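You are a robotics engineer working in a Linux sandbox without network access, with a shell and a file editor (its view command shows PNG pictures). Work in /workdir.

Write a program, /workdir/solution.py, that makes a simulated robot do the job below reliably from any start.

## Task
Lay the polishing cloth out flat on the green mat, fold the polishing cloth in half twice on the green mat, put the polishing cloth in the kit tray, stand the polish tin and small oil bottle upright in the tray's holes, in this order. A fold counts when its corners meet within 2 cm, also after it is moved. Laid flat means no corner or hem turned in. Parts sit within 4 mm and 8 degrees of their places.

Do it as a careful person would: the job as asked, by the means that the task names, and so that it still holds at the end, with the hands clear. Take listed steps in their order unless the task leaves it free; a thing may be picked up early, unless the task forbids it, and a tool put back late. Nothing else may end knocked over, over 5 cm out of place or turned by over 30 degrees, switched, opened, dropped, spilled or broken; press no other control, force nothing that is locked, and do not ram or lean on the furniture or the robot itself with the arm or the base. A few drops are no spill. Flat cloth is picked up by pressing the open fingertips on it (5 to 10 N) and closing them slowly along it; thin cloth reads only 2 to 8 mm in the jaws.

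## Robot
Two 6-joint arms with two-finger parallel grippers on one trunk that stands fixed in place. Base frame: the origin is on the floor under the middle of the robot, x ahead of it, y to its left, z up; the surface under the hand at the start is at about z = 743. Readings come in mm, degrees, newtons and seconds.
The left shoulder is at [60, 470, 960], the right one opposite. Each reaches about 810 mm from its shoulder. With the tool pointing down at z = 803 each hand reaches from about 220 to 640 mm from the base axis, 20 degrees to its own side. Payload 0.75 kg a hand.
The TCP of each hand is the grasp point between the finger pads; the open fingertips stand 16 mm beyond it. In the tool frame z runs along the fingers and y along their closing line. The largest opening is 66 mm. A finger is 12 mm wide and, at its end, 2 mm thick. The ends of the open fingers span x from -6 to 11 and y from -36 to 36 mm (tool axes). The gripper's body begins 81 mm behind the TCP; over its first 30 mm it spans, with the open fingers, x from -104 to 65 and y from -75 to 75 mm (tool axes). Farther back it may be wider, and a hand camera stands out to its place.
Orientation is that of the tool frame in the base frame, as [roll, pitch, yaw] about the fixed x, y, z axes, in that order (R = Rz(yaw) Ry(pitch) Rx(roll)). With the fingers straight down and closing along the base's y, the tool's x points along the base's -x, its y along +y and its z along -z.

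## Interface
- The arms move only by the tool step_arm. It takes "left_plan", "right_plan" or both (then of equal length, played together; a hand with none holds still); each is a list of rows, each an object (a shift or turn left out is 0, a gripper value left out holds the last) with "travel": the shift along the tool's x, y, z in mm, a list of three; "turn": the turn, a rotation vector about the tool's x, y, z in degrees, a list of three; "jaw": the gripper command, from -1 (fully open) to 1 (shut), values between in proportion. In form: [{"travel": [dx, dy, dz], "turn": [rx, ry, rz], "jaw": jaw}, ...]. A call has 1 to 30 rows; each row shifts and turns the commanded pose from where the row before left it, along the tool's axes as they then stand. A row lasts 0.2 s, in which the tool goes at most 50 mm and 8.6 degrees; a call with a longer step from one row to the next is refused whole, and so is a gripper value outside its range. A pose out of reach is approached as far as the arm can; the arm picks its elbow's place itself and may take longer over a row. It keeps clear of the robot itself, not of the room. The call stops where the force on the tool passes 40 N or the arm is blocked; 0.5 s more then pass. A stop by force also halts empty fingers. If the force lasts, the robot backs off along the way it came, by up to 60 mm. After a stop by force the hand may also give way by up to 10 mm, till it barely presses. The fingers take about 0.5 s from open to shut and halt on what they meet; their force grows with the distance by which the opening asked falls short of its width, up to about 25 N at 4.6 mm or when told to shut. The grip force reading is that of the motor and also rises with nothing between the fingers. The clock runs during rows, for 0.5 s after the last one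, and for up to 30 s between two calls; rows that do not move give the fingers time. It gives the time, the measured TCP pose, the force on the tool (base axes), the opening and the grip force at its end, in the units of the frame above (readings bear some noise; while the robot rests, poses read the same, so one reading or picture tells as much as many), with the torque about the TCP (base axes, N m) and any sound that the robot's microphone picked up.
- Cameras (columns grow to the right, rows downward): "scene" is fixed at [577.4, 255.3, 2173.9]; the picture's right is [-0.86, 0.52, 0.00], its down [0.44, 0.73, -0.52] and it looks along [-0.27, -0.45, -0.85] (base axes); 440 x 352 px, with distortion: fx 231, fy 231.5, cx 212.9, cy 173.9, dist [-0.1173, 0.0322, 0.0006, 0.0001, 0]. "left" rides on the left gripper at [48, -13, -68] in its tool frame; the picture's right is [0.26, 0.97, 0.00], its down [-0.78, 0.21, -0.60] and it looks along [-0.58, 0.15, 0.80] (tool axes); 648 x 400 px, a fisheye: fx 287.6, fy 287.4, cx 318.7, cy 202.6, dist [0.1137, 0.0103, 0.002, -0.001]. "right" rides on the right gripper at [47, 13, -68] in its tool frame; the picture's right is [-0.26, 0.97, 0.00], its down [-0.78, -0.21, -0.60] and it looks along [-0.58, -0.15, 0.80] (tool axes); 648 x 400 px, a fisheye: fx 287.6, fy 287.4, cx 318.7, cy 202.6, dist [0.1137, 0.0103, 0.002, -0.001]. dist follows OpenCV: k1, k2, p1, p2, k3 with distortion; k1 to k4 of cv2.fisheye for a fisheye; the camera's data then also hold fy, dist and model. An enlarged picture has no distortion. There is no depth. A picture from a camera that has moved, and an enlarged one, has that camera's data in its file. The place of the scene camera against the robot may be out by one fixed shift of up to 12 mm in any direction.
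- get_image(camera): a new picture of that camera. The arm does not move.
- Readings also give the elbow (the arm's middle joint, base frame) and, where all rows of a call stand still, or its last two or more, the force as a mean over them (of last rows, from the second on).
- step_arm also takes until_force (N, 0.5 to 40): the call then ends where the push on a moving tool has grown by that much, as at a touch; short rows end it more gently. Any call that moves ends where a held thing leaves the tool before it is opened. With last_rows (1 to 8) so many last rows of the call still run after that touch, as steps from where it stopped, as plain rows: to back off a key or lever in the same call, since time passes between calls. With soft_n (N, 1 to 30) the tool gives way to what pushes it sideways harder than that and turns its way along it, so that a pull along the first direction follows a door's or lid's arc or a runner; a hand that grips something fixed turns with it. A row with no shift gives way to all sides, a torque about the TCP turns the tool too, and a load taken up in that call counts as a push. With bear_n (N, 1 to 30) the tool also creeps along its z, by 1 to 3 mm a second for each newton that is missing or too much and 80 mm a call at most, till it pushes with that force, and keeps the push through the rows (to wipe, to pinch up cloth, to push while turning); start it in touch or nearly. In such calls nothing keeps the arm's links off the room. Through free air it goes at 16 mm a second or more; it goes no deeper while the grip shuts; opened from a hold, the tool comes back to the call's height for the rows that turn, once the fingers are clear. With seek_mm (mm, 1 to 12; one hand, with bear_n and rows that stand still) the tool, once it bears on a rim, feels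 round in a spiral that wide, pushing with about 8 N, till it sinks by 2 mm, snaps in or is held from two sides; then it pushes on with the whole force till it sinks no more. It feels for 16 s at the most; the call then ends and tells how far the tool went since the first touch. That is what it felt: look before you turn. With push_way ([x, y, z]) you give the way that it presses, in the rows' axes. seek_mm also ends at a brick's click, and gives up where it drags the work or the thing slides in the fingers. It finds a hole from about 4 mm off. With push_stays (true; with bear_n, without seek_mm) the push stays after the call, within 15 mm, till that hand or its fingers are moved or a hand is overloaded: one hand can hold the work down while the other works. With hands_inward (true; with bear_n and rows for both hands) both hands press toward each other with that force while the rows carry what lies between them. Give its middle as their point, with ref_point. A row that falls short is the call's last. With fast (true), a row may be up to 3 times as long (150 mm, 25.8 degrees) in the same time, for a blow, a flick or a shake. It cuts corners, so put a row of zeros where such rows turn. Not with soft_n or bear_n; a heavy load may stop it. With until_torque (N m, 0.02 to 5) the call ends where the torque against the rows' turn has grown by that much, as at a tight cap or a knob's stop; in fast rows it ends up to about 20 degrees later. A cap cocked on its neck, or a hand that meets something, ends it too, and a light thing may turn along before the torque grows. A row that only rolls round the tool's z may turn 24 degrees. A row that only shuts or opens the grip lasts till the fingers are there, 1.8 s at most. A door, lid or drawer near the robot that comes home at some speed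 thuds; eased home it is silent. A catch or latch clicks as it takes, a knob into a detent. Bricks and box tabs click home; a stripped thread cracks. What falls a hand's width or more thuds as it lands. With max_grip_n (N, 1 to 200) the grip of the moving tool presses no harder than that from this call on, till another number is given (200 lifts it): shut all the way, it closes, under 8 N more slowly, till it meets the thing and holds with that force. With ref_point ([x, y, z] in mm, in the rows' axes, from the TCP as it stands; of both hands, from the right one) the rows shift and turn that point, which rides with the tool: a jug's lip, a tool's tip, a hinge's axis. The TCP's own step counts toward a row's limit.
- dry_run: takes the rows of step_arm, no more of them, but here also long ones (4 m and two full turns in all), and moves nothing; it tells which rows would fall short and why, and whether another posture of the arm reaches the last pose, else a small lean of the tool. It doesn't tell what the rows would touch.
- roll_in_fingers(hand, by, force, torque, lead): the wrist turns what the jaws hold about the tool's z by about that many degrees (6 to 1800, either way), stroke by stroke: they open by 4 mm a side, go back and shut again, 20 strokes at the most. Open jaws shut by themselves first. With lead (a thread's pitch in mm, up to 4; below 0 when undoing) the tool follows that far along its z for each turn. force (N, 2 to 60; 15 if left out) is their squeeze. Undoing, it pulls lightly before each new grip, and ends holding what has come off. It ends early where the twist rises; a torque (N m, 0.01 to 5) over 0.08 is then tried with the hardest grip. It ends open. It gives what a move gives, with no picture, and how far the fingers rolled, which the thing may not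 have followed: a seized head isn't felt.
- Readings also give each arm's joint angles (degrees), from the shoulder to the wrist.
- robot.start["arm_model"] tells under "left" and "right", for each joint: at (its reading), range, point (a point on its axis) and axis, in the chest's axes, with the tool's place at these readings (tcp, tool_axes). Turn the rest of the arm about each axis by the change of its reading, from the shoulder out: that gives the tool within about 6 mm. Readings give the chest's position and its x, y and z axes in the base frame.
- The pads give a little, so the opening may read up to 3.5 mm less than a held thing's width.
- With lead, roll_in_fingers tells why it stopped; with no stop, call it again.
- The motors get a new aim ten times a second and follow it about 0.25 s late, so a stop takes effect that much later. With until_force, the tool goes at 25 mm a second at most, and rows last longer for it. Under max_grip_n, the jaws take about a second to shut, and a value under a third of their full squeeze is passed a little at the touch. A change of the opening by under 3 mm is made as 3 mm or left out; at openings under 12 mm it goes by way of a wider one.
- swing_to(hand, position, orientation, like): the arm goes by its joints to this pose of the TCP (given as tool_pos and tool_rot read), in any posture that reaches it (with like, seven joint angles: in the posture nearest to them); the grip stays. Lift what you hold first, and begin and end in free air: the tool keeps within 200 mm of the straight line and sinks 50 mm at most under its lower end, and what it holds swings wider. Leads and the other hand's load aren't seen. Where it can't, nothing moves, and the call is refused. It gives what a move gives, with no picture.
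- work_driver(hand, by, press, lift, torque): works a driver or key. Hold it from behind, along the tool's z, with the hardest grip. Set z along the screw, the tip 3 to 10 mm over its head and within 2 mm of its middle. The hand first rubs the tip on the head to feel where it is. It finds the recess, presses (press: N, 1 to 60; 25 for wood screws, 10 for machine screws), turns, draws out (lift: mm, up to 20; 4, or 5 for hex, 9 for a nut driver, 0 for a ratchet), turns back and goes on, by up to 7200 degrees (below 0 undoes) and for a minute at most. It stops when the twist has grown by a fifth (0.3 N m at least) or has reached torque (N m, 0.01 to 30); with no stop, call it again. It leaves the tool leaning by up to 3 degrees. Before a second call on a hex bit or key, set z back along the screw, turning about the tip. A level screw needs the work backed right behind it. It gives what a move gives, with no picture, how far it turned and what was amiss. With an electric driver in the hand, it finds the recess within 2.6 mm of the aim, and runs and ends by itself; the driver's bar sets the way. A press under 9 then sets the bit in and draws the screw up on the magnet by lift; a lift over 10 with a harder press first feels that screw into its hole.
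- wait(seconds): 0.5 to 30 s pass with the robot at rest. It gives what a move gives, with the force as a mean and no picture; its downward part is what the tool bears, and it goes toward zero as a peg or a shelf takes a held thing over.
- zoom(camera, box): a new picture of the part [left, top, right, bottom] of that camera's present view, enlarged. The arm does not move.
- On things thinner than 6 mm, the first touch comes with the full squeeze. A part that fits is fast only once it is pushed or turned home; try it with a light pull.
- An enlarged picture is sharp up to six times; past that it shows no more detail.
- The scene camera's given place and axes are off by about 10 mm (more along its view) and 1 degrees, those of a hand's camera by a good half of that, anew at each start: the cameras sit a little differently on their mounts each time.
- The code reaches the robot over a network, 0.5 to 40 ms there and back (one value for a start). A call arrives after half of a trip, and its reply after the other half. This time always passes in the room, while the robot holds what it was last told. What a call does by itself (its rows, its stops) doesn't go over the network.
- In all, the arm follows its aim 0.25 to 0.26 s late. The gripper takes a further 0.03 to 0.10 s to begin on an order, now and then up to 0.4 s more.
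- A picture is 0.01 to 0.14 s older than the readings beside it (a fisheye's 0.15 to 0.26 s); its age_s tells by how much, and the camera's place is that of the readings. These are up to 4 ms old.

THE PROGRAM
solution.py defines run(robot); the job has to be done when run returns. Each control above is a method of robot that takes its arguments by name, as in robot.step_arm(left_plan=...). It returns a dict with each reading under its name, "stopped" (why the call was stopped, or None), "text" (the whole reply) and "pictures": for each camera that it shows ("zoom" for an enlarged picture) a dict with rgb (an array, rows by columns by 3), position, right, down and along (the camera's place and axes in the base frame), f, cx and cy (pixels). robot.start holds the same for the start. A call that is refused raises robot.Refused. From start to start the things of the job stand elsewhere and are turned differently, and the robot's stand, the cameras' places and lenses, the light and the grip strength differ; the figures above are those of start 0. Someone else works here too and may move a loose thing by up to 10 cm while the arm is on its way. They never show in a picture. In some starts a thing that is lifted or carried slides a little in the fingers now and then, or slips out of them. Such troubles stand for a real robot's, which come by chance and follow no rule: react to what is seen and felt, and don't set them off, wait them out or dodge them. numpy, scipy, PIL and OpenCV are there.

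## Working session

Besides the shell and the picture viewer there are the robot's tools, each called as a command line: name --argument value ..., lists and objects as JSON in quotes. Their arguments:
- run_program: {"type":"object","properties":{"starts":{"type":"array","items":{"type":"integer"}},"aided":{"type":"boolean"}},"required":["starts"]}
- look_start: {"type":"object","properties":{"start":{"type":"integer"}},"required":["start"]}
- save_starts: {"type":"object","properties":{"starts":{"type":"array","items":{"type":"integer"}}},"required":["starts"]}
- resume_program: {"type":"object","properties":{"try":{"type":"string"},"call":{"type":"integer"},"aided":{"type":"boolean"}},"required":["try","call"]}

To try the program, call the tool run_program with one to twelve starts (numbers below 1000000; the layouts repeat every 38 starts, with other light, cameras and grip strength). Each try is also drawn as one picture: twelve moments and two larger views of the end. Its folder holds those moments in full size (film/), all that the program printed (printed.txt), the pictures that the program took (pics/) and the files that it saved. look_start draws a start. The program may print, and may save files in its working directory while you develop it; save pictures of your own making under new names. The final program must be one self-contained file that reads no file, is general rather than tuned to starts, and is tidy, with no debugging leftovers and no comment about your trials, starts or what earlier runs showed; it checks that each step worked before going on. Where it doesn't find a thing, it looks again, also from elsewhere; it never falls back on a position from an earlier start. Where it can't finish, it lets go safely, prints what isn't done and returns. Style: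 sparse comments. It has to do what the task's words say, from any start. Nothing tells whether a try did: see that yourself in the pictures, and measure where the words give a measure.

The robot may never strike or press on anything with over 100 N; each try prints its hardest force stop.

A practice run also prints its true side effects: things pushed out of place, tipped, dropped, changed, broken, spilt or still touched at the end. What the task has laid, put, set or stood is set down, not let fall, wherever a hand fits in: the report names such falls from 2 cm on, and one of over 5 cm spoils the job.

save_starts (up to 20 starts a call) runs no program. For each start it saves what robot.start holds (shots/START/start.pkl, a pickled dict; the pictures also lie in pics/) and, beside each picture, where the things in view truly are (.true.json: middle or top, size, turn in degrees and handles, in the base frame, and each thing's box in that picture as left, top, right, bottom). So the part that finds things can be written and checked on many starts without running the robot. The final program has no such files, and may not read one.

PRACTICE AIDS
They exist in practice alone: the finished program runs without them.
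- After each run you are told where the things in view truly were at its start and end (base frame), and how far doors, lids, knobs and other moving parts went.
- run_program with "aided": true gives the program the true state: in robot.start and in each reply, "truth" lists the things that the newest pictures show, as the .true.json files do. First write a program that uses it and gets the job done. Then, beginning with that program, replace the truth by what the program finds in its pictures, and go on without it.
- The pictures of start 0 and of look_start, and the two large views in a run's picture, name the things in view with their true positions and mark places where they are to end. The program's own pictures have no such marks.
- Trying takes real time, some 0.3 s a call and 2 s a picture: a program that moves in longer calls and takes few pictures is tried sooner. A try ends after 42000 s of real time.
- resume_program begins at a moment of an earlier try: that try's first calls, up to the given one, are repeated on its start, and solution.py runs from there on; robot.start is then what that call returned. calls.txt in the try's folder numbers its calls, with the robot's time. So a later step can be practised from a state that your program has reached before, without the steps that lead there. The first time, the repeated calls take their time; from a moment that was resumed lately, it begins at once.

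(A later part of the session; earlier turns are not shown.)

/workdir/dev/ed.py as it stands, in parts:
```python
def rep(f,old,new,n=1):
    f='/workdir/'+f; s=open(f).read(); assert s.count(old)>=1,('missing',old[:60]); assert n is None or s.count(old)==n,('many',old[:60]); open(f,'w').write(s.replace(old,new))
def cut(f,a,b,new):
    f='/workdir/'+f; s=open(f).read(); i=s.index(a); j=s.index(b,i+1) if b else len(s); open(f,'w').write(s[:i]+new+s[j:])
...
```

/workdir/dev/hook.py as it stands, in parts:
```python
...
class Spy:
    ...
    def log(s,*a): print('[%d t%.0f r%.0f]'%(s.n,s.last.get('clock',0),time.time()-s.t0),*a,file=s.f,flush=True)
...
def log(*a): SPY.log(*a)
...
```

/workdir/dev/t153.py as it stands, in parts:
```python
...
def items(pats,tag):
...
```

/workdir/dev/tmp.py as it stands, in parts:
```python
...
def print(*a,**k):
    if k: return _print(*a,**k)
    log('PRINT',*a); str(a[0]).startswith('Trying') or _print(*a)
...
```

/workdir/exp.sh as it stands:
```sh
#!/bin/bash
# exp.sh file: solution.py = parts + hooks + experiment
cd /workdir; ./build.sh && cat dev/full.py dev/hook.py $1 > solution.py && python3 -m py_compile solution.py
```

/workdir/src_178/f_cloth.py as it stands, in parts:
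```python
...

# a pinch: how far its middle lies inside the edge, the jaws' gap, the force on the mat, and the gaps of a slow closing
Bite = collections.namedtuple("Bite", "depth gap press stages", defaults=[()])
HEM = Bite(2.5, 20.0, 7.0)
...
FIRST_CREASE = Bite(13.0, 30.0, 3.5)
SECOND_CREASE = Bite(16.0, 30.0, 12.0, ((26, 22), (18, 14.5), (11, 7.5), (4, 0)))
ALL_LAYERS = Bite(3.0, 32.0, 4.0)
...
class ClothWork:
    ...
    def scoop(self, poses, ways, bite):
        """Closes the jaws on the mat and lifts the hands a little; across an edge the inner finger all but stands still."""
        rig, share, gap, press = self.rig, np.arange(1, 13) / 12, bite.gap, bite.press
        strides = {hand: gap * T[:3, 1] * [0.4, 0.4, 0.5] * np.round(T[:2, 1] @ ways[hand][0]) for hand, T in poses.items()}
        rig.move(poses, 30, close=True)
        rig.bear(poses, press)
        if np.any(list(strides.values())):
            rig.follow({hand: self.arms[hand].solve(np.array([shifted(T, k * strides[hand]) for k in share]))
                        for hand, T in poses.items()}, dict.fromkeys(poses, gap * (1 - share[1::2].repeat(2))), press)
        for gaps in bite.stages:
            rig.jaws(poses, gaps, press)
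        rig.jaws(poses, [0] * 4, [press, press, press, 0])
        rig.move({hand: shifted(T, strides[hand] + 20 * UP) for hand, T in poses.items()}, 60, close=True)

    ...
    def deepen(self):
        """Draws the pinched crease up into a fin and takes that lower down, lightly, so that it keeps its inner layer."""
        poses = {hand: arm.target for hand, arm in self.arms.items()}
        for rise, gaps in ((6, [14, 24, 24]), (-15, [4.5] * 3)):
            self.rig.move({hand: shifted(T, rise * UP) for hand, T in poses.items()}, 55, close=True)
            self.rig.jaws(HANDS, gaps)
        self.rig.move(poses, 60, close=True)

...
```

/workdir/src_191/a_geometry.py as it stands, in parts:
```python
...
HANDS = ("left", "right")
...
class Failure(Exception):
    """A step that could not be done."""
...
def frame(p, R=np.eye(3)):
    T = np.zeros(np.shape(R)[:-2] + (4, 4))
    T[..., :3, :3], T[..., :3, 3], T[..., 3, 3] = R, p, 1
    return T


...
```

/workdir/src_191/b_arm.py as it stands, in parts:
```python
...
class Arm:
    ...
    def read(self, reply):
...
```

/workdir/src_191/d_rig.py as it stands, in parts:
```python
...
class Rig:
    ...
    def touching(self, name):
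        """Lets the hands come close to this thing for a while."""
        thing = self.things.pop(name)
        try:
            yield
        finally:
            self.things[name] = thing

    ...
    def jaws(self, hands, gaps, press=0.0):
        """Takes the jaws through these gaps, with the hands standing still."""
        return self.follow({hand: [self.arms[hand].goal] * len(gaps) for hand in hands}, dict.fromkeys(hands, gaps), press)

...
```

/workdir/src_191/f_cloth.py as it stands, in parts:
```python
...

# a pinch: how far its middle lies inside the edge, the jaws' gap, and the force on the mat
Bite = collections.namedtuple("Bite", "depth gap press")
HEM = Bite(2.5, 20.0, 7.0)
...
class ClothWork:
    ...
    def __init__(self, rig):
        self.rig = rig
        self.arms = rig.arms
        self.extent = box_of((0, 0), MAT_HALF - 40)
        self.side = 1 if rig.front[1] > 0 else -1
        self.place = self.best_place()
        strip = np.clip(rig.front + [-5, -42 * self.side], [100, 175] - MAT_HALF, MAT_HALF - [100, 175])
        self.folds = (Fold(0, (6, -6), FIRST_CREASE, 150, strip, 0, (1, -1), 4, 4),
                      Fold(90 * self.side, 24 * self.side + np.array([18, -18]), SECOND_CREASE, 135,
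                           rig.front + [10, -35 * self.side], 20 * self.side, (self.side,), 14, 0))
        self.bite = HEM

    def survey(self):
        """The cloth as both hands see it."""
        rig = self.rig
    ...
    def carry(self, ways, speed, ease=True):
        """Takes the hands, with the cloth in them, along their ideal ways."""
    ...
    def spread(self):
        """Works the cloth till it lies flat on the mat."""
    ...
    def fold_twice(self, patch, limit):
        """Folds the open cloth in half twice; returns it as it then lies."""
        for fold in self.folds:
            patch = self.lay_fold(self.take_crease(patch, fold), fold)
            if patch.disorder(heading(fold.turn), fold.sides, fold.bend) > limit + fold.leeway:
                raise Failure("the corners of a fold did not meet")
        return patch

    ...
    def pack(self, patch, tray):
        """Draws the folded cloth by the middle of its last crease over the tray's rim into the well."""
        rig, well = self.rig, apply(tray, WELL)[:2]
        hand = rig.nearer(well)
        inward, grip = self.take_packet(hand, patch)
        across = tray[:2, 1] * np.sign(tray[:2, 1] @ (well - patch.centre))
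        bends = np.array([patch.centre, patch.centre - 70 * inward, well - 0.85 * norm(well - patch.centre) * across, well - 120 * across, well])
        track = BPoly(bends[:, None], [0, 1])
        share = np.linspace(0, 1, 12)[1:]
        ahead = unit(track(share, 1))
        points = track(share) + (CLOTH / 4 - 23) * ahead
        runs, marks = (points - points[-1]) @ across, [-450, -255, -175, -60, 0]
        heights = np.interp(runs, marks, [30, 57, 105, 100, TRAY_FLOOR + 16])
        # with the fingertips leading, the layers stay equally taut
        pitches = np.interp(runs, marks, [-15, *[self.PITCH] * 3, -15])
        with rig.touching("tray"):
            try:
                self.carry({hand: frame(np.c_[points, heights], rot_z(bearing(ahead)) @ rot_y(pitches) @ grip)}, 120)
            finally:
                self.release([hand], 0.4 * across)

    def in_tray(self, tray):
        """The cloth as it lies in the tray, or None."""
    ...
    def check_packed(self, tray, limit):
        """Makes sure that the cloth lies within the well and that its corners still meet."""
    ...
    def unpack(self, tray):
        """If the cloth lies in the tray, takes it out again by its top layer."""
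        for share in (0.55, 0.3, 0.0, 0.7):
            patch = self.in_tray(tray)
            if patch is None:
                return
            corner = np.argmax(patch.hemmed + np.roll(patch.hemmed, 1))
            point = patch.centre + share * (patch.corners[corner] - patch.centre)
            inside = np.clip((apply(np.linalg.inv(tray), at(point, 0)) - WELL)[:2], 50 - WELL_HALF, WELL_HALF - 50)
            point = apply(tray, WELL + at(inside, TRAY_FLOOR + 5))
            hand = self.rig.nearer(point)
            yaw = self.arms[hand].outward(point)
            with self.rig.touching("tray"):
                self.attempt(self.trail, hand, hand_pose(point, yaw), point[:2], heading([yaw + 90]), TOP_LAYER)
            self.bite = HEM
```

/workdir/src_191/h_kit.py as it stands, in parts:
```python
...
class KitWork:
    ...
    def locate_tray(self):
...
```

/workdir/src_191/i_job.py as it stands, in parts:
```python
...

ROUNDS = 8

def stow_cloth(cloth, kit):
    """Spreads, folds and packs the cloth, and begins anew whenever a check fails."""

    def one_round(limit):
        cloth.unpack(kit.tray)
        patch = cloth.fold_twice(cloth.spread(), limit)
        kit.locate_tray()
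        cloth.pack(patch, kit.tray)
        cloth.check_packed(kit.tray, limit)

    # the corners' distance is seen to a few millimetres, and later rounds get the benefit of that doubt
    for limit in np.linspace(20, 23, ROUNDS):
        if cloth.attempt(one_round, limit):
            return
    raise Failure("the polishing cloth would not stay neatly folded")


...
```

```bash
cd /workdir; cat src/e_clothsight.py; sed -n 270,300p src/f_cloth.py
```

```text
# ---------------------------------------------------------------- seeing the cloth

def hem_share(over_red, over_blue, cloth):
    """From 0 to 1, how far colours lie toward the hem's from any blend of the cloth's and the mat's."""
    if not cloth.any():
        return np.zeros_like(over_red)
    colours = unit(np.exp(-np.stack([over_red, np.zeros_like(over_red), over_blue], -1)))
    normal = unit(np.cross(np.median(colours[cloth], 0), np.exp(-np.insert(MAT_CHROMA, 1, 0))))
    return np.clip((colours @ normal.astype(np.float32) - 0.035) / 0.06, 0, 1)


class ClothMap:
    """A view laid onto the mat's plane at 1 mm a pixel, with the cloth and its hem marked."""

    HALF = 360
    LEVEL = 2.0

    def __init__(self, view, centre=(0, 0)):
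        self.view = view
        self.origin = np.round(centre[:2]) - self.HALF
        places = np.moveaxis(np.mgrid[:2 * self.HALF, :2 * self.HALF], 0, -1) + self.origin
        pixels = view.project(np.dstack([places, np.full(places.shape[:2], self.LEVEL)])).astype(np.float32)
        layers = np.dstack([view.over_red, view.over_blue, view.light]).astype(np.float32)
        over_red, over_blue, self.light = cv2.split(cv2.remap(layers, pixels, None, cv2.INTER_LINEAR))
        warm = (over_blue - over_red > 0.72) & (over_red < 0.1) & (self.light > 2.9)
        yellow = warm & (over_blue > 0.85) & (over_red > -0.35)
        wood = grow(shrink((over_blue + 0.8 * over_red < 0.43) & (over_red < -0.05), 3), 3)
        labels, count = ndimage.label(warm & ~wood & grow(yellow, 9))
        votes = np.bincount(labels[yellow], minlength=count + 1)
        self.cloth = (votes > max(150, 0.02 * votes.max()))[labels]
        self.bare = ~self.cloth & (self.light > 2.9) & ((over_red > 0.3) | (self.light > 4.3))
        self.area = self.cloth.sum()
        self.hem = hem_share(over_red, over_blue, self.cloth) * grow(self.cloth, 1)

    def sample(self, layer, points):
        index = np.moveaxis(np.asarray(points) - self.origin, -1, 0)
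        return ndimage.map_coordinates(np.asarray(layer, np.float32), index, order=1)

    def points(self):
        return np.argwhere(self.cloth) + self.origin

    def outline(self):
        """The outline at 1 mm steps, anticlockwise, with its inward normals."""
        contours, _ = cv2.findContours(self.cloth.astype(np.uint8), cv2.RETR_EXTERNAL, cv2.CHAIN_APPROX_NONE)
        ring = max(contours, key=cv2.contourArea)[:, 0, ::-1].astype(np.float32)
        ring = ring if cv2.contourArea(ring, True) > 0 else ring[::-1]
        ring = ndimage.gaussian_filter1d(ring, 1.2, axis=0, mode="wrap")
        run = np.r_[0, np.cumsum(norm(np.diff(ring, axis=0)))]
        ring = np.stack([np.interp(np.arange(run[-1]), run, c) for c in ring.T], 1) + self.origin
        return ring, perp(unit(np.roll(ring, -4, 0) - np.roll(ring, 4, 0)))

    def edges(self):
        """The points of the outline that have bare ground beside them, with their inward normals."""
        if self.area < 500:
            return np.zeros((2, 0, 2))
        ring, normals = self.outline()
        free = self.sample(self.bare, ring - 5 * normals) > 0.5
        return ring[free], normals[free]

    def border(self, point, inward, reach):
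        """How far inward of a point the edge runs that faces this way near it; or None."""
        ring, normals = self.edges()
        depths = (ring - point) @ inward
        near = (np.abs((ring - point) @ perp(inward)) < 14) & (np.abs(depths) < reach) & (normals @ inward > 0.75)
        return np.median(depths[near]) if near.sum() > 8 else None

    def corner(self, guess, ways, reach):
        """The corner near a guess whose hems run along these two ways; or None."""
        for span in (reach + 20, 24):
            offsets = [self.border(guess + span * other, way, reach) for way, other in (ways, ways[::-1])]
            if None in offsets:
                return None
            guess = guess + np.dot(offsets, ways)
        return guess

    def tips(self, guess, ways):
        """Where layers end near a guess, in a corner that points out along two ways.

        Gives the top layer's corner, then the outermost points of all layers along either way."""
        labels, _ = ndimage.label(shrink(self.cloth & (self.hem < 0.5), 1))
        top = grow(labels == 1 + np.argmax(np.bincount(labels.ravel(), minlength=2)[1:]), 1)
        tips = []
        for mask, mix, hem in ((top, (1, 1), 5.5), (self.cloth, (3, 1), -1.5), (self.cloth, (1, 3), -1.5)):
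            points, way = np.argwhere(mask) + self.origin, unit(mix @ ways)
            points = points[norm(points - guess) < 55]
            if not len(points):
                raise Failure("the cloth's corners were not seen")
            tips.append(points[points @ way > (points @ way).max() - 1.2].mean(0) + hem * way)
        return np.array(tips)


class Spots:
    """Places along a map's outline, graded by how likely a pinch there takes one hem alone."""

    PITCH = 4

    def __init__(self, sheet, other):
        self.sheet = sheet
        self.openness = min(sheet.area, other.area) / CLOTH ** 2
        ring, inward = sheet.outline()
        depths = np.arange(1, 5)[:, None, None]

        def nearby(values, size=13):
            return ndimage.uniform_filter1d(values.astype(float), size, mode="wrap")

        def angle(near, far):
            ahead, behind = (np.roll(ring, far * s, 0) - np.roll(ring, near * s, 0) for s in (-1, 1))
            return (bearing(behind) - bearing(ahead)) % 360

        hem = sheet.sample(sheet.hem, ring + depths * inward).max(0)
        bare = sheet.sample(sheet.bare, ring - (2 * depths + 4) * inward).mean(0)
        creases = np.clip(np.hypot(*np.gradient(blur(sheet.light, 1.0))) / 0.06 - 0.5, 0, 1)
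        flaws = sheet.sample(np.where(sheet.cloth, np.maximum(sheet.hem, creases), 1),
                             ring + np.arange(8, 24, 2)[:, None, None] * inward).mean(0)
        raised = cKDTree(other.outline()[0]).query(ring)[0]
        grade = nearby(hem) * nearby(bare) * np.exp(-3 * nearby(flaws) - ((angle(0, 12) - 178) / 50) ** 2)
        grade *= (0.25 + 0.75 * np.exp(-(nearby(raised) / 5) ** 2)) * (1 - nearby(other.sample(other.bare, ring + 5 * inward)))
        corner = nearby(hem, 41) * np.exp(-((angle(4, 18) - 88) / 30) ** 2)
        notch = np.clip((angle(2, 14) - 200) / 70, 0, 0.85)
        self.points, self.inward, self.hem, self.grade, self.corner, self.notch = (
            a[::self.PITCH] for a in (ring, inward, nearby(hem, 5), grade, corner, notch))

    def fresh(self, shunned):
        """Weights that are low near these points."""
        return np.prod([1 - 0.6 * (norm(self.points - point) < 15) for point in shunned], 0)

    def hold(self, index, sense):
        """A spot and the way inward; or the corner just behind it, and also the way along the hem."""
        point, inward = self.points[index], self.inward[index]
        ways = np.array([inward, -sense * perp(inward)])
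        behind = self.corner.take(index - sense * np.arange(13), mode="wrap")
        beside = self.grade.take(index - sense * (np.argmax(behind) - 7), mode="wrap")
        cornered = behind.max() > 0.4 and beside > 0.5 * self.grade[index]
        corner = self.sheet.corner(point - np.argmax(behind) * self.PITCH * ways[1], ways, 10) if cornered else None
        return (point, ways[:1]) if corner is None else (corner, ways)

    def runs(self):
        """Pairs of spots that may share a hem: their indices, their distance along it, and their worth."""
        count = len(self.points)
        first = np.arange(count)[:, None]
        steps = np.arange(min(count // 2, 350 // self.PITCH))
        last = (first + steps) % count
        hem = np.cumsum(self.hem[last], 1) / (steps + 1)
        breaks = np.roll(np.maximum.accumulate(np.maximum(self.corner, self.notch)[last] * (steps > 2), 1), 2, 1)
        length = np.broadcast_to(steps * self.PITCH, last.shape)
        worth = np.interp(length, [90, 200, 245, 270, 310, 350], [0, 0.6, 0.8, 1, 1, 0.25])
        worth *= np.abs(hem) ** 1.5 * (1 - breaks) * np.sqrt(np.abs(self.grade[first] * self.grade[last]))
        worth *= np.minimum(norm(self.points[last] - self.points[first]) / (length + 1), 1) ** (14 * max(self.openness - 0.27, 0))
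        return np.broadcast_to(first, last.shape).ravel(), last.ravel(), length.ravel(), worth.ravel()


class Patch:
    """The cloth as a four-sided patch, from maps that share their origin."""

    def __init__(self, sheets):
        whole = copy.copy(sheets[0])
        whole.cloth = np.any([sheet.cloth for sheet in sheets], 0)
        whole.cloth &= ~np.any([shrink(sheet.bare, 1) for sheet in sheets], 0)
        whole.hem = np.max([sheet.hem for sheet in sheets], 0)
        ring, inward = whole.outline()
        box = cv2.boxPoints(cv2.minAreaRect(ring.astype(np.float32)))
        self.corners = box[np.argsort(bearing(box - box.mean(0)))].astype(float)
        for _ in range(2):
            nearest = np.argmin(self.depths(ring), 1)
            if np.bincount(nearest, minlength=4).min() > 20:
                lines = np.array([cv2.fitLine(ring[nearest == side].astype(np.float32), cv2.DIST_L1, 0, 0.01, 0.01)[:, 0]
                                  for side in range(4)], float)
                lines = np.c_[perp(lines[:, :2]), -(perp(lines[:, :2]) * lines[:, 2:]).sum(1)]
                meets = np.cross(np.roll(lines, 1, 0), lines)
                if np.abs(meets[:, 2]).min() > 0.7:
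                    self.corners = meets[:, :2] / meets[:, 2:]
        self.sheets = sheets
        self.ring = ring
        self.centre = self.corners.mean(0)
        self.middles = (np.roll(self.corners, -1, 0) + self.corners) / 2
        self.middles += np.diag(self.depths(ring[cKDTree(ring).query(self.middles)[1]]))[:, None] * self.inward
        self.sides = norm(np.roll(self.corners, -1, 0) - self.corners)
        self.skew = np.subtract(*norm(self.corners[:2] - self.corners[2:]))
        self.area = whole.cloth.sum()
        tips = np.array([self.depths(ring[near])[:, [k, k - 1]] for k, near in enumerate(cKDTree(ring).query(self.corners, 56)[1])])
        self.blunt = (tips.sum(2).min(1) - tips.min(1).sum(1)) / np.sqrt(2)
        self.ragged = np.abs(self.depths(ring).min(1)).max()
        hem = whole.sample(whole.hem, ring + np.arange(0, 6)[:, None, None] * inward).max(0) > 0.4
        self.hemmed = np.bincount(nearest, hem, 4) / (np.bincount(nearest, minlength=4) + 1e-9)
        marks = np.any([shrink(sheet.cloth, 4) & (sheet.hem > 0.7) for sheet in sheets], 0)
        strays = np.sort(self.depths(np.argwhere(whole.cloth & marks) + whole.origin).min(1))
        self.stray = strays[-15] if len(strays) > 15 else 0.0

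    @property
    def inward(self):
        return perp(unit(np.roll(self.corners, -1, 0) - self.corners))

    def hem_ends(self, way):
        """For each hand, its corner of the side that faces this way, and the ways inward and along the side."""
        side = np.argmin(self.inward @ way)
        corners = dict(zip(HANDS, sorted(self.corners[[side, side - 3]], key=lambda corner: -corner[1])))
        return corners, {hand: np.array([self.inward[side], unit(corners[OTHER[hand]] - corners[hand])]) for hand in HANDS}

    def depths(self, points):
        """How far inside each of the sides the points lie."""
        return ((points[:, None] - self.corners) * self.inward).sum(-1)

    @property
    def unevenness(self):
        """Below 1 if the cloth lies open with no corner or hem turned in."""
        return max((CLOTH - self.sides.min()) / 14, self.blunt.max() / 6.5, self.ragged / 14,
                   (1 - self.hemmed.min()) / 0.4, self.stray / 13)

    @property
    def turned_under(self):
        """Whether the cloth lies open but for a hem that has gone under it from end to end."""
        return self.area > 0.8 * CLOTH ** 2 and self.hemmed.min() < 0.3 and max(self.ragged, self.stray) < 20

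    def open_corner(self, way, side):
        """The corner on one side of a fold that opens this way, and the ways out: from the crease, and aside."""
        onward = self.inward[np.argmax(self.inward @ way)]
        ways = np.array([onward, -side * perp(onward)])
        return self.corners[np.argmax(self.corners @ ways.sum(0))], ways

    def mismatch(self, way, side, bend):
        """How far apart the layers' corners lie at an open corner, as the last two maps show it.

        Where the length in the crease's bend is known, that and the top layer give the hidden bottom layer's."""
        corner, ways = self.open_corner(way, side)
        tips = np.array([sheet.tips(corner, ways) for sheet in self.sheets[-2:]])
        eyes = np.array([sheet.view.pose[:3, 3] for sheet in self.sheets[-2:]])[:, None]
        slopes = (eyes[..., :2] - tips) / eyes[..., 2:]
        heights = np.clip(((tips[0] - tips[1]) * (slopes[1] - slopes[0])).sum(1) / norm(slopes[1] - slopes[0]) ** 2, 0, 40)[:, None]
        tips = np.c_[(tips + heights * slopes).mean(0), heights + ClothMap.LEVEL]
        if bend:
            lengths = self.depths(np.array([corner, tips[0, :2]]))[:, np.argmax(self.inward @ way)]
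            tips = np.vstack([tips, at(corner + [CLOTH - bend - lengths.sum(), -3] @ ways, ClothMap.LEVEL)])
        return norm(tips[:, None] - tips).max()

    def disorder(self, way, sides, bend=None):
        """How far apart a fold's corners lie, by what shows of them and by the shape of the whole."""
        excess = self.sides - np.where(self.sides > 0.75 * CLOTH, CLOTH + 1, CLOTH / 2 + 3)
        return max(1.6 * np.ptp([0, *excess]), 1.6 * self.blunt.max(), *(self.mismatch(way, side, bend) for side in sides))
            return norm(place - wanted) / 100 + min(sum(costs.min(initial=5) for _, costs in options), 9)

        return min(np.clip(wanted, -free, free) + np.outer(np.arange(0, 90, 15), [0, -self.side]), key=cost)

    @property
    def bar(self):
        """The line between the hands, as a row for bar_poses."""
        left, right = (self.arms[hand].target[:3, 3] for hand in HANDS)
        return np.r_[(left + right) / 2, 90 + wrap(bearing(left - right) - 90), norm(left - right), 0]

    def hem_holds(self, views, shunned, flip):
        """Stretches of hem to take at both ends, the best first: their sense, the hands' holds, and their length.

        With flip, the cloth is to come down on its other face."""
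        choices = []
        for spots in views:
            first, last, length, worth = spots.runs()
            ease = {hand: spots.fresh(shunned) * np.interp(norm(spots.points - arm.root), [590, 660, 715], [1, 0.85, 0])
                    for hand, arm in self.arms.items()}
            for sense, ends in ((1, (first, last)), (-1, (last, first)))[int(flip):]:
                turns = wrap(90 - bearing(spots.points[ends[0]] - spots.points[ends[1]]))
                score = worth * ease["left"][ends[0]] * ease["right"][ends[1]] * np.interp(np.abs(turns), [0, 95, 120], [1, 0.85, 0])
                for _ in range(5):
                    k = np.argmax(score)
                    holds = {hand: spots.hold(i[k], sense * SIDE[hand]) for hand, i in zip(HANDS, ends)}
                    choices.append((score[k], sense, holds, length[k]))
                    score = score * (np.abs(first - first[k]) + np.abs(last - last[k]) > 8)
        return [choice[1:] for choice in sorted(choices, key=lambda choice: -choice[0]) if choice[0] > 0.02]

    def hem_pinch(self, choices, bite):
        """The pinch of the first stretch of hem that is within reach, how the hands sit on it, and its length."""
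```

```bash
cd /workdir; for d in runs/178_*; do echo "${d#runs/178_start}: $(grep -E '\] GATH' $d/log.txt | cut -d']' -f2- | sed 's/ GATH //; s/ top / /; s/ bot /\//; s/ gap / g/; s/ F[-0-9]* t[-0-9]*//' | tr '\n' ';')"; done
```

```text
103: e 19 21/ 2 g2.0 off 7 -4;a 15 34/ 7 g1.8 off 7 -12;b 11  8/16 g1.8 off 16 -25;c 7  7/ 4 g1.7 off 13 -27;d 3  7/ 4 g0.0 off 16 -33;
130: 
134: a 19 31/ 8 g2.2 off 1 -4;b 15 13/ 6 g2.0 off 3 -2;c 11 13/ 1 g2.0 off 6 -9;d 7 32/18 g2.2 off 12 -15;e 3 11/ 5 g1.5 off 12 -22;
140: d 19 32/29 g2.9 off 11 8;e 15  5/ 5 g0.0 off 9 10;a 11 23/ 3 g2.5 off 10 10;b 7 12/23 g3.2 off 16 16;c 3 20/22 g3.2 off 25 22;
142: b 19 33/32 g2.4 off 16 19;c 15 25/20 g2.7 off 14 18;d 11 28/ 4 g1.9 off 15 18;e 7 35/ 0 g1.6 off 25 8;a 3 12/ 9 g2.7 off 30 -9;
143: d 19 28/ 6 g2.0 off 11 -11;e 15 unreachable;a 11 21/ 7 g1.7 off 20 -17;b 7 18/ 5 g1.7 off 25 -26;c 3 14/ 1 g2.6 off 27 -32;
144: e 19 21/ 1 g2.1 off 5 -5;a 15 32/22 g1.8 off 10 -12;b 11 12/ 1 g1.8 off 11 -17;c 7 12/ 1 g2.8 off 15 -23;d 3  1/ 4 g1.0 off 16 -28;
146: a 19 25/23 g3.2 off 1 -1;b 15 23/22 g3.6 off 1 -1;c 11 11/12 g3.2 off 1 -0;d 7 36/38 g2.2 off 2 -1;e 3 23/ 0 g2.0 off 1 1;
147: e 19 25/ 3 g1.9 off 2 -0;a 15 16/ 8 g1.6 off 9 -10;b 11 17/ 8 g1.9 off 11 -19;c 7 13/10 g2.8 off 15 -24;d 3 23/ 3 g1.9 off 13 -24;
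148: c 19 28/ 6 g2.7 off 2 0;d 15 18/15 g2.4 off 5 2;e 11 11/ 8 g1.8 off 8 -8;a 7 18/ 2 g2.7 off 12 -17;b 3  6/ 2 g2.4 off 13 -24;
```

```bash
cd /workdir/dev; cat > t193.py <<'E'
import sys,glob,re,numpy as np,collections
R=collections.defaultdict(list)
for f in sorted(glob.glob('../runs/1[5-9][0-9]_*/log.txt')):
    L=open(f).read().split('\n')
    if any('RESUMED' in l for l in L): continue
    st=None; g=None; F=None
    for l in L:
        m=re.match(r'\[(\d+) t(\d+) r(\d+)\] (\w+) ?(.*)',l)
        if not m: continue
        k,t=m[4],m[5]
        if k=='SPREAD': st=None
        if k=='patch' and '[[' in t: C=np.array(eval(t[t.index('[['):t.index(']]')+2]))
        if k=='CHECKPOINT' and t=='flat': F=C
        if k=='REC' and t.startswith('strip'): st=t
        if k in('pinch','GATH') and st and F is not None:
            key=''.join(str(np.argmax(F[:,:2]@w)) for w in ([1,1],[1,-1],[-1,-1],[-1,1])); name=f.split('/')[2].replace('_start',':')
            if k=='GATH': R[key].append('%s G%s'%(name,t.split('gap ')[1][:3]))
            else:
                G=eval(t); P=G[2]
                if len(P)==2: far=0 if P[0][1][0]>P[1][1][0] else 1; R[key].append('%s%s %.1f/%.1f'%(name[4:],'LR'[far],G[1][far],G[1][1-far]))
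                else: R[key].append('%s n%.1f'%(name[4:],min(G[1])))
            st=None
for k in sorted(R): print(k,'; '.join(R[k]))
E
python3 t193.py
```

```text
0123 100R 3.1/2.7; 103L 1.4/3.8; 107L 1.7/1.7; 108R 2.2/2.8; 109R 3.8/4.2; 109R 3.5/2.6; 111R 4.1/2.7; 112L 3.2/3.2; 115L 3.4/2.9; 119R 2.3/4.3; 120L 3.8/1.7; 121R 4.0/1.8; 122L 2.2/2.9; 126L 2.0/3.2; 127R 1.9/3.8; 128R 2.4/3.2; 128R 3.2/3.0; 130L 2.0/3.3; 131L 3.7/4.0; 134L 3.1/2.4; 138R 2.9/4.0; 143R 2.0/2.3; 144L 2.4/2.8; 146R 1.6/1.7; 148R 3.3/3.3; 178:103 G2.0; 178:134 G2.2; 178:143 G2.0; 178:144 G2.1; 178:146 G3.2; 178:147 G1.9; 178:148 G2.7; 155 n2.6; 159 n2.4
0321 104R 3.2/3.2; 120L 2.3/3.6; 122L 2.2/3.3; 136R 2.0/4.1; 145L 3.5/2.5; 158 n2.0
1032 102L 3.9/3.9; 129L 2.3/2.7; 140L 3.2/4.0; 178:140 G2.9
1230 101L 4.0/3.7; 120L 3.6/2.5; 129L 2.3/3.1; 135R 2.7/3.4; 139L 3.1/4.0; 142R 2.2/3.0; 178:142 G2.4; 151 n3.6; 156 n3.2
2103 127R 4.2/1.9; 128R 2.2/1.6
2301 129L 2.3/2.0
3012 154 n1.8
3210 101L 3.7/4.1; 106L 2.0/1.8; 113R 2.7/2.5; 123L 4.1/3.8; 124R 3.5/3.1; 124R 3.5/2.7; 125L 2.0/2.0; 126L 2.2/2.8; 126L 7.8/3.6; 127R 1.9/3.0; 137R 2.0/3.6; 147R 3.1/1.9; 152 n2.7; 153 n2.6; 157 n1.7
```

```bash
cd /workdir/dev; cat > t194.py <<'E'
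import sys,glob,re
for f in sorted(f for r in sys.argv[1:] for f in glob.glob('../runs/%s*/log.txt'%r)):
    last=None
    for l in open(f):
        m=re.match(r'\[(\d+) t(\d+) r(\d+)\] (\w+) ?(.*)',l)
        if not m: continue
        k,t=m[4],m[5]
        if k=='REC': last=t if not t.startswith('strip') else None
        if k=='disorder' and last:
            M=int(last.split()[-1][1:])
            if M<27 or float(t.split()[0])<23: print(f.split('/')[2].replace('_start',':'),m[1],last[0],last[6:].replace('  ',' '),'seen',*t.split()[:2])
            last=None
E
python3 t194.py 172 175 177 191
```

```text
172:120 747 p  -21  7  9  4 |  3 -3 -5  5 |  8  3  4 10 M31  seen 10 V10
172:120 778 t  -9  3  4  1 |  3 -2 -5  4 |  8  7  7 16 M15  seen 11 V3
172:121 223 p  -12  3  6  4 |  4  1 -6  1 |  1  1  3  4 M21  seen 16 V14
172:121 254 t  -8  1  6  2 |  0  2 -4  2 |  3  3  5  6 M14  seen 14 V8
172:123 293 p  -15  6  6  4 | -8  1  0  7 |  1  1  6  7 M25  seen 11 V10
172:123 324 t  -6  2  2  2 |  2 -2 -2  2 |  3  4  8 10 M11  seen 9 V1
172:124 508 p  -7  4  6 -3 |  3 -3  2 -2 |  1  1  3 15 M16  seen 11 V11
172:124 539 t  -6  4  3  0 |  2 -2  4 -4 |  3  4  6 17 M16  seen 14 V8
172:126 202 p  -8  6 10 -7 |  6 -7 -5  6 |  1 10 15 10 M26  seen 24 V24
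172:126 700 p  -11  4  7  0 |  3 -2 -5  3 |  5  1  1  6 M20  seen 13 V13
172:126 731 t  -8  2  5  1 |  4 -2 -5  2 |  6  4  3  8 M16  seen 13 V3
172:128 709 p  -7  7  1 -1 | -1 -6 -1  8 |  4  1  1  8 M18  seen 22 V10
172:129 242 p  -10  9  0  0 | -1 -6  3  4 |  3  1  3  5 M20  seen 20 V20
172:129 533 p  -12  5 13 -6 |  5 -13  8  0 |  1  1  1  2 M26  seen 54 V17
172:129 720 p  -10  6  8 -4 |  4 -2 -8  5 |  1  1  5  4 M23  seen 27 V27
175:131 205 p  -2 -1  6 -2 |  3 -2 -1  0 |  1  4 12 12 M14  seen 12 V12
175:134 207 p  -4  8  7 -11 |  3 -10  0  7 |  1  1  2 12 M28  seen 21 V21
175:135 247 p  -7  1  9 -3 |  6 -1 -5  0 |  1  5 10 11 M22  seen 20 V20
175:137 323 p  -9  7  9 -7 |  8 -6 -5  3 |  1  1  3 17 M23  seen 22 V22
175:137 358 t -10  6  8 -3 |  6 -2 -2 -2 |  3  3  5 18 M19  seen 14 V14
175:138 196 p  -10  4  8 -2 |  3 -1 -7  5 |  1  1  1  6 M21  seen 24 V24
175:138 235 t  -9  2  7  1 |  1  1 -4  2 |  3  3  3  9 M17  seen 11 V11
175:139 329 p  -8  3  3  2 |  5 -1 -4  0 |  2  1 11 17 M19  seen 16 V16
177:140 188 p  -7  0  5  3 |  4  1 -7  2 |  1  2  2  8 M16  seen 12 V12
177:142 217 p  -10  8 11 -8 |  8 -8 -5  6 |  1  1  2  6 M25  seen 26 V26
177:145 320 p  -5  1  4  0 |  3  0  0 -3 |  2  3  5 17 M17  seen 14 V14
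177:147 258 p  -5  4  3 -2 |  3 -5  2  1 |  2  2  4 12 M13  seen 15 V11
177:148 179 p  -9 -1  4  6 |  1  1 -2  0 |  1  3  4  7 M16  seen 14 V14
191:151 248 p  -7  3  5 -1 |  4 -4 -1  1 |  1  1  3  8 M13  seen 17 V17
191:151 279 t  -6  2  4  0 |  3 -2  1 -1 |  3  3  4 10 M10  seen 11 V11
191:154 349 p  -9  6  7 -5 |  4  0 -6  3 |  1  2 11 12 M22  seen 23 V23
191:158 301 p  -11  6  8 -3 |  5 -2 -1 -3 |  1  8 11 19 M22  seen 19 V19
191:158 332 t  -8  5  6 -2 |  5 -2  0 -4 |  3 11 14 21 M21  seen 20 V13
```

```bash
cd /workdir; cp src_178/f_cloth.py src/f_cloth.py; cd dev; python3 - <<'E'
from ed import *
f='src/f_cloth.py'
rep(f,'''the jaws' gap, the force on the mat, and the gaps of a slow closing
Bite = collections.namedtuple("Bite", "depth gap press stages", defaults=[()])''','''the jaws' gap, and the force on the mat
Bite = collections.namedtuple("Bite", "depth gap press")''')
rep(f,'Bite(16.0, 30.0, 12.0, ((26, 22), (18, 14.5), (11, 7.5), (4, 0)))','Bite(16.0, 30.0, 10.0)')
rep(f,'''        for gaps in bite.stages:
            rig.jaws(poses, gaps, press)
''','')
rep(f,'''        poses = {hand: arm.target for hand, arm in self.arms.items()}
        for rise, gaps in''','''        if self.arms[HANDS[int(self.side > 0)]].gap < 2.6:
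            raise Failure("the pinch at the hems left the lower layer behind")
        poses = {hand: arm.target for hand, arm in self.arms.items()}
        for rise, gaps in''')
rep('src/i_job.py','ROUNDS = 8','ROUNDS = 12')
cut('src/i_job.py','    def one_round','        if cloth.attempt','''    def one_round(limit):
        cloth.unpack(kit.tray)
        patch = cloth.fold_twice(cloth.spread(), limit)
        kit.locate_tray()
        cloth.pack(patch, kit.tray)
        cloth.check_packed(kit.tray, limit)

    # the corners' distance is seen to a few millimetres, so the first rounds keep that much in hand
    for limit in np.linspace(17.5, 21, ROUNDS):
''')
rep(f,'''        self.bite = HEM

    def survey''','''        self.bite = HEM
        self.packed = False

    def survey''')
rep(f,'''        with rig.touching("tray"):
            try:
                self.carry({hand: frame(np.c_[points, heights]''','''        self.packed = True
        with rig.touching("tray"):
            try:
                self.carry({hand: frame(np.c_[points, heights]''')
rep(f,'''            patch = self.in_tray(tray)
            if patch is None:
                return
''','''            patch = self.in_tray(tray) if self.packed else None
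            if patch is None:
                self.packed = False
                return
''')
E
grep -n "12.0\|SECOND_CREASE" ../src_17*/f_cloth.py ../src_16*/f_cloth.py 2>/dev/null | grep "= Bite"; tail -22 e65.py | cut -c1-200; ls -d ../src_*
```

```text
../src_178/f_cloth.py:8:SECOND_CREASE = Bite(16.0, 30.0, 12.0, ((26, 22), (18, 14.5), (11, 7.5), (4, 0)))
def lt(s): _lt(s); ST['tray']=s.tray
Rig.__init__=ri; ClothWork.spread,ClothWork.lay_fold,ClothWork.check_packed,ClothWork.pack,Patch.disorder,KitWork.locate_tray=sp,lf,cp,pk,di,lt
_print=print
def print(*a,**k):
    if k: return _print(*a,**k)
    log('PRINT',*a); str(a[0]).startswith('Trying') or _print(*a)
_sv=ClothWork.survey
def sv(s):
    if SPY.n>LIMIT and traceback.extract_stack()[-2].name=='spread': raise Failure('enough')
    return _sv(s)
ClothWork.survey=sv
LIMIT=230; ROUNDS=1
_ci=ClothWork.__init__; _dp2=ClothWork.deepen; _ft2=ClothWork.fold_twice
def dp2(s):
    rec(s,s.L,'gath',90*s.side); _dp2(s); rec(s,s.L,'deep',90*s.side)
def ft2(s,*a):
    _ft2(s,*a); raise Failure('fine')
ClothWork.deepen,ClothWork.fold_twice=dp2,ft2
@guarded
def run(robot):
    global SNAP,SPY
    SNAP=False; SPY=Spy(robot); _run(SPY); log('END')
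../src_178
../src_191
```

```bash
cd /workdir; ls runs/158_start100 | tr '\n' ' '; for r in 158_start101 165_start111 172_start120 175_start131 177_start140; do grep -h "SECOND_CREASE =" runs/$r/*.py 2>/dev/null; done; cat > dev/e71.py <<'E'
LIMIT=720
E
cd dev; sed -n '/^@guarded/,$p' e61.py >> e71.py; (sed '/^LIMIT=850/,$d' e61.py; cat e71.py) > tmp2.py; mv tmp2.py e71.py; cd ..; cat dev/x53.py dev/e71.py > dev/tmp.py; ./exp.sh dev/tmp.py; tail -8 solution.py; diff src/f_cloth.py src_178/f_cloth.py | grep -c '^[<>]'
```

```text
calls.txt ck_152.pkl ck_177.pkl ck_213.pkl film.png log.txt printed.txt send.pkl solution.py v SECOND_CREASE = Bite(16.0, 30.0, 14.0)
SECOND_CREASE = Bite(16.0, 30.0, 14.0)
SECOND_CREASE = Bite(16.0, 30.0, 14.0)
SECOND_CREASE = Bite(16.0, 30.0, 14.0)
SECOND_CREASE = Bite(16.0, 30.0, 12.0, ((26, 22), (18, 14.5), (11, 7.5), (4, 0)))
    if SPY.n>LIMIT and traceback.extract_stack()[-2].name=='spread': raise Failure('enough')
    return _sv(s)
ClothWork.survey=sv
LIMIT=720
@guarded
def run(robot):
    global SNAP,SPY
    SNAP=False; SPY=Spy(robot); _run(SPY); log('END')
15
```

```bash
cd /workdir; sed -i 's/Bite(16.0, 30.0, 10.0)/Bite(16.0, 30.0, 14.0)/' src/f_cloth.py; ./exp.sh dev/tmp.py; grep -n "SECOND_CREASE =" solution.py
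```

```text
1142:SECOND_CREASE = Bite(16.0, 30.0, 14.0)
```

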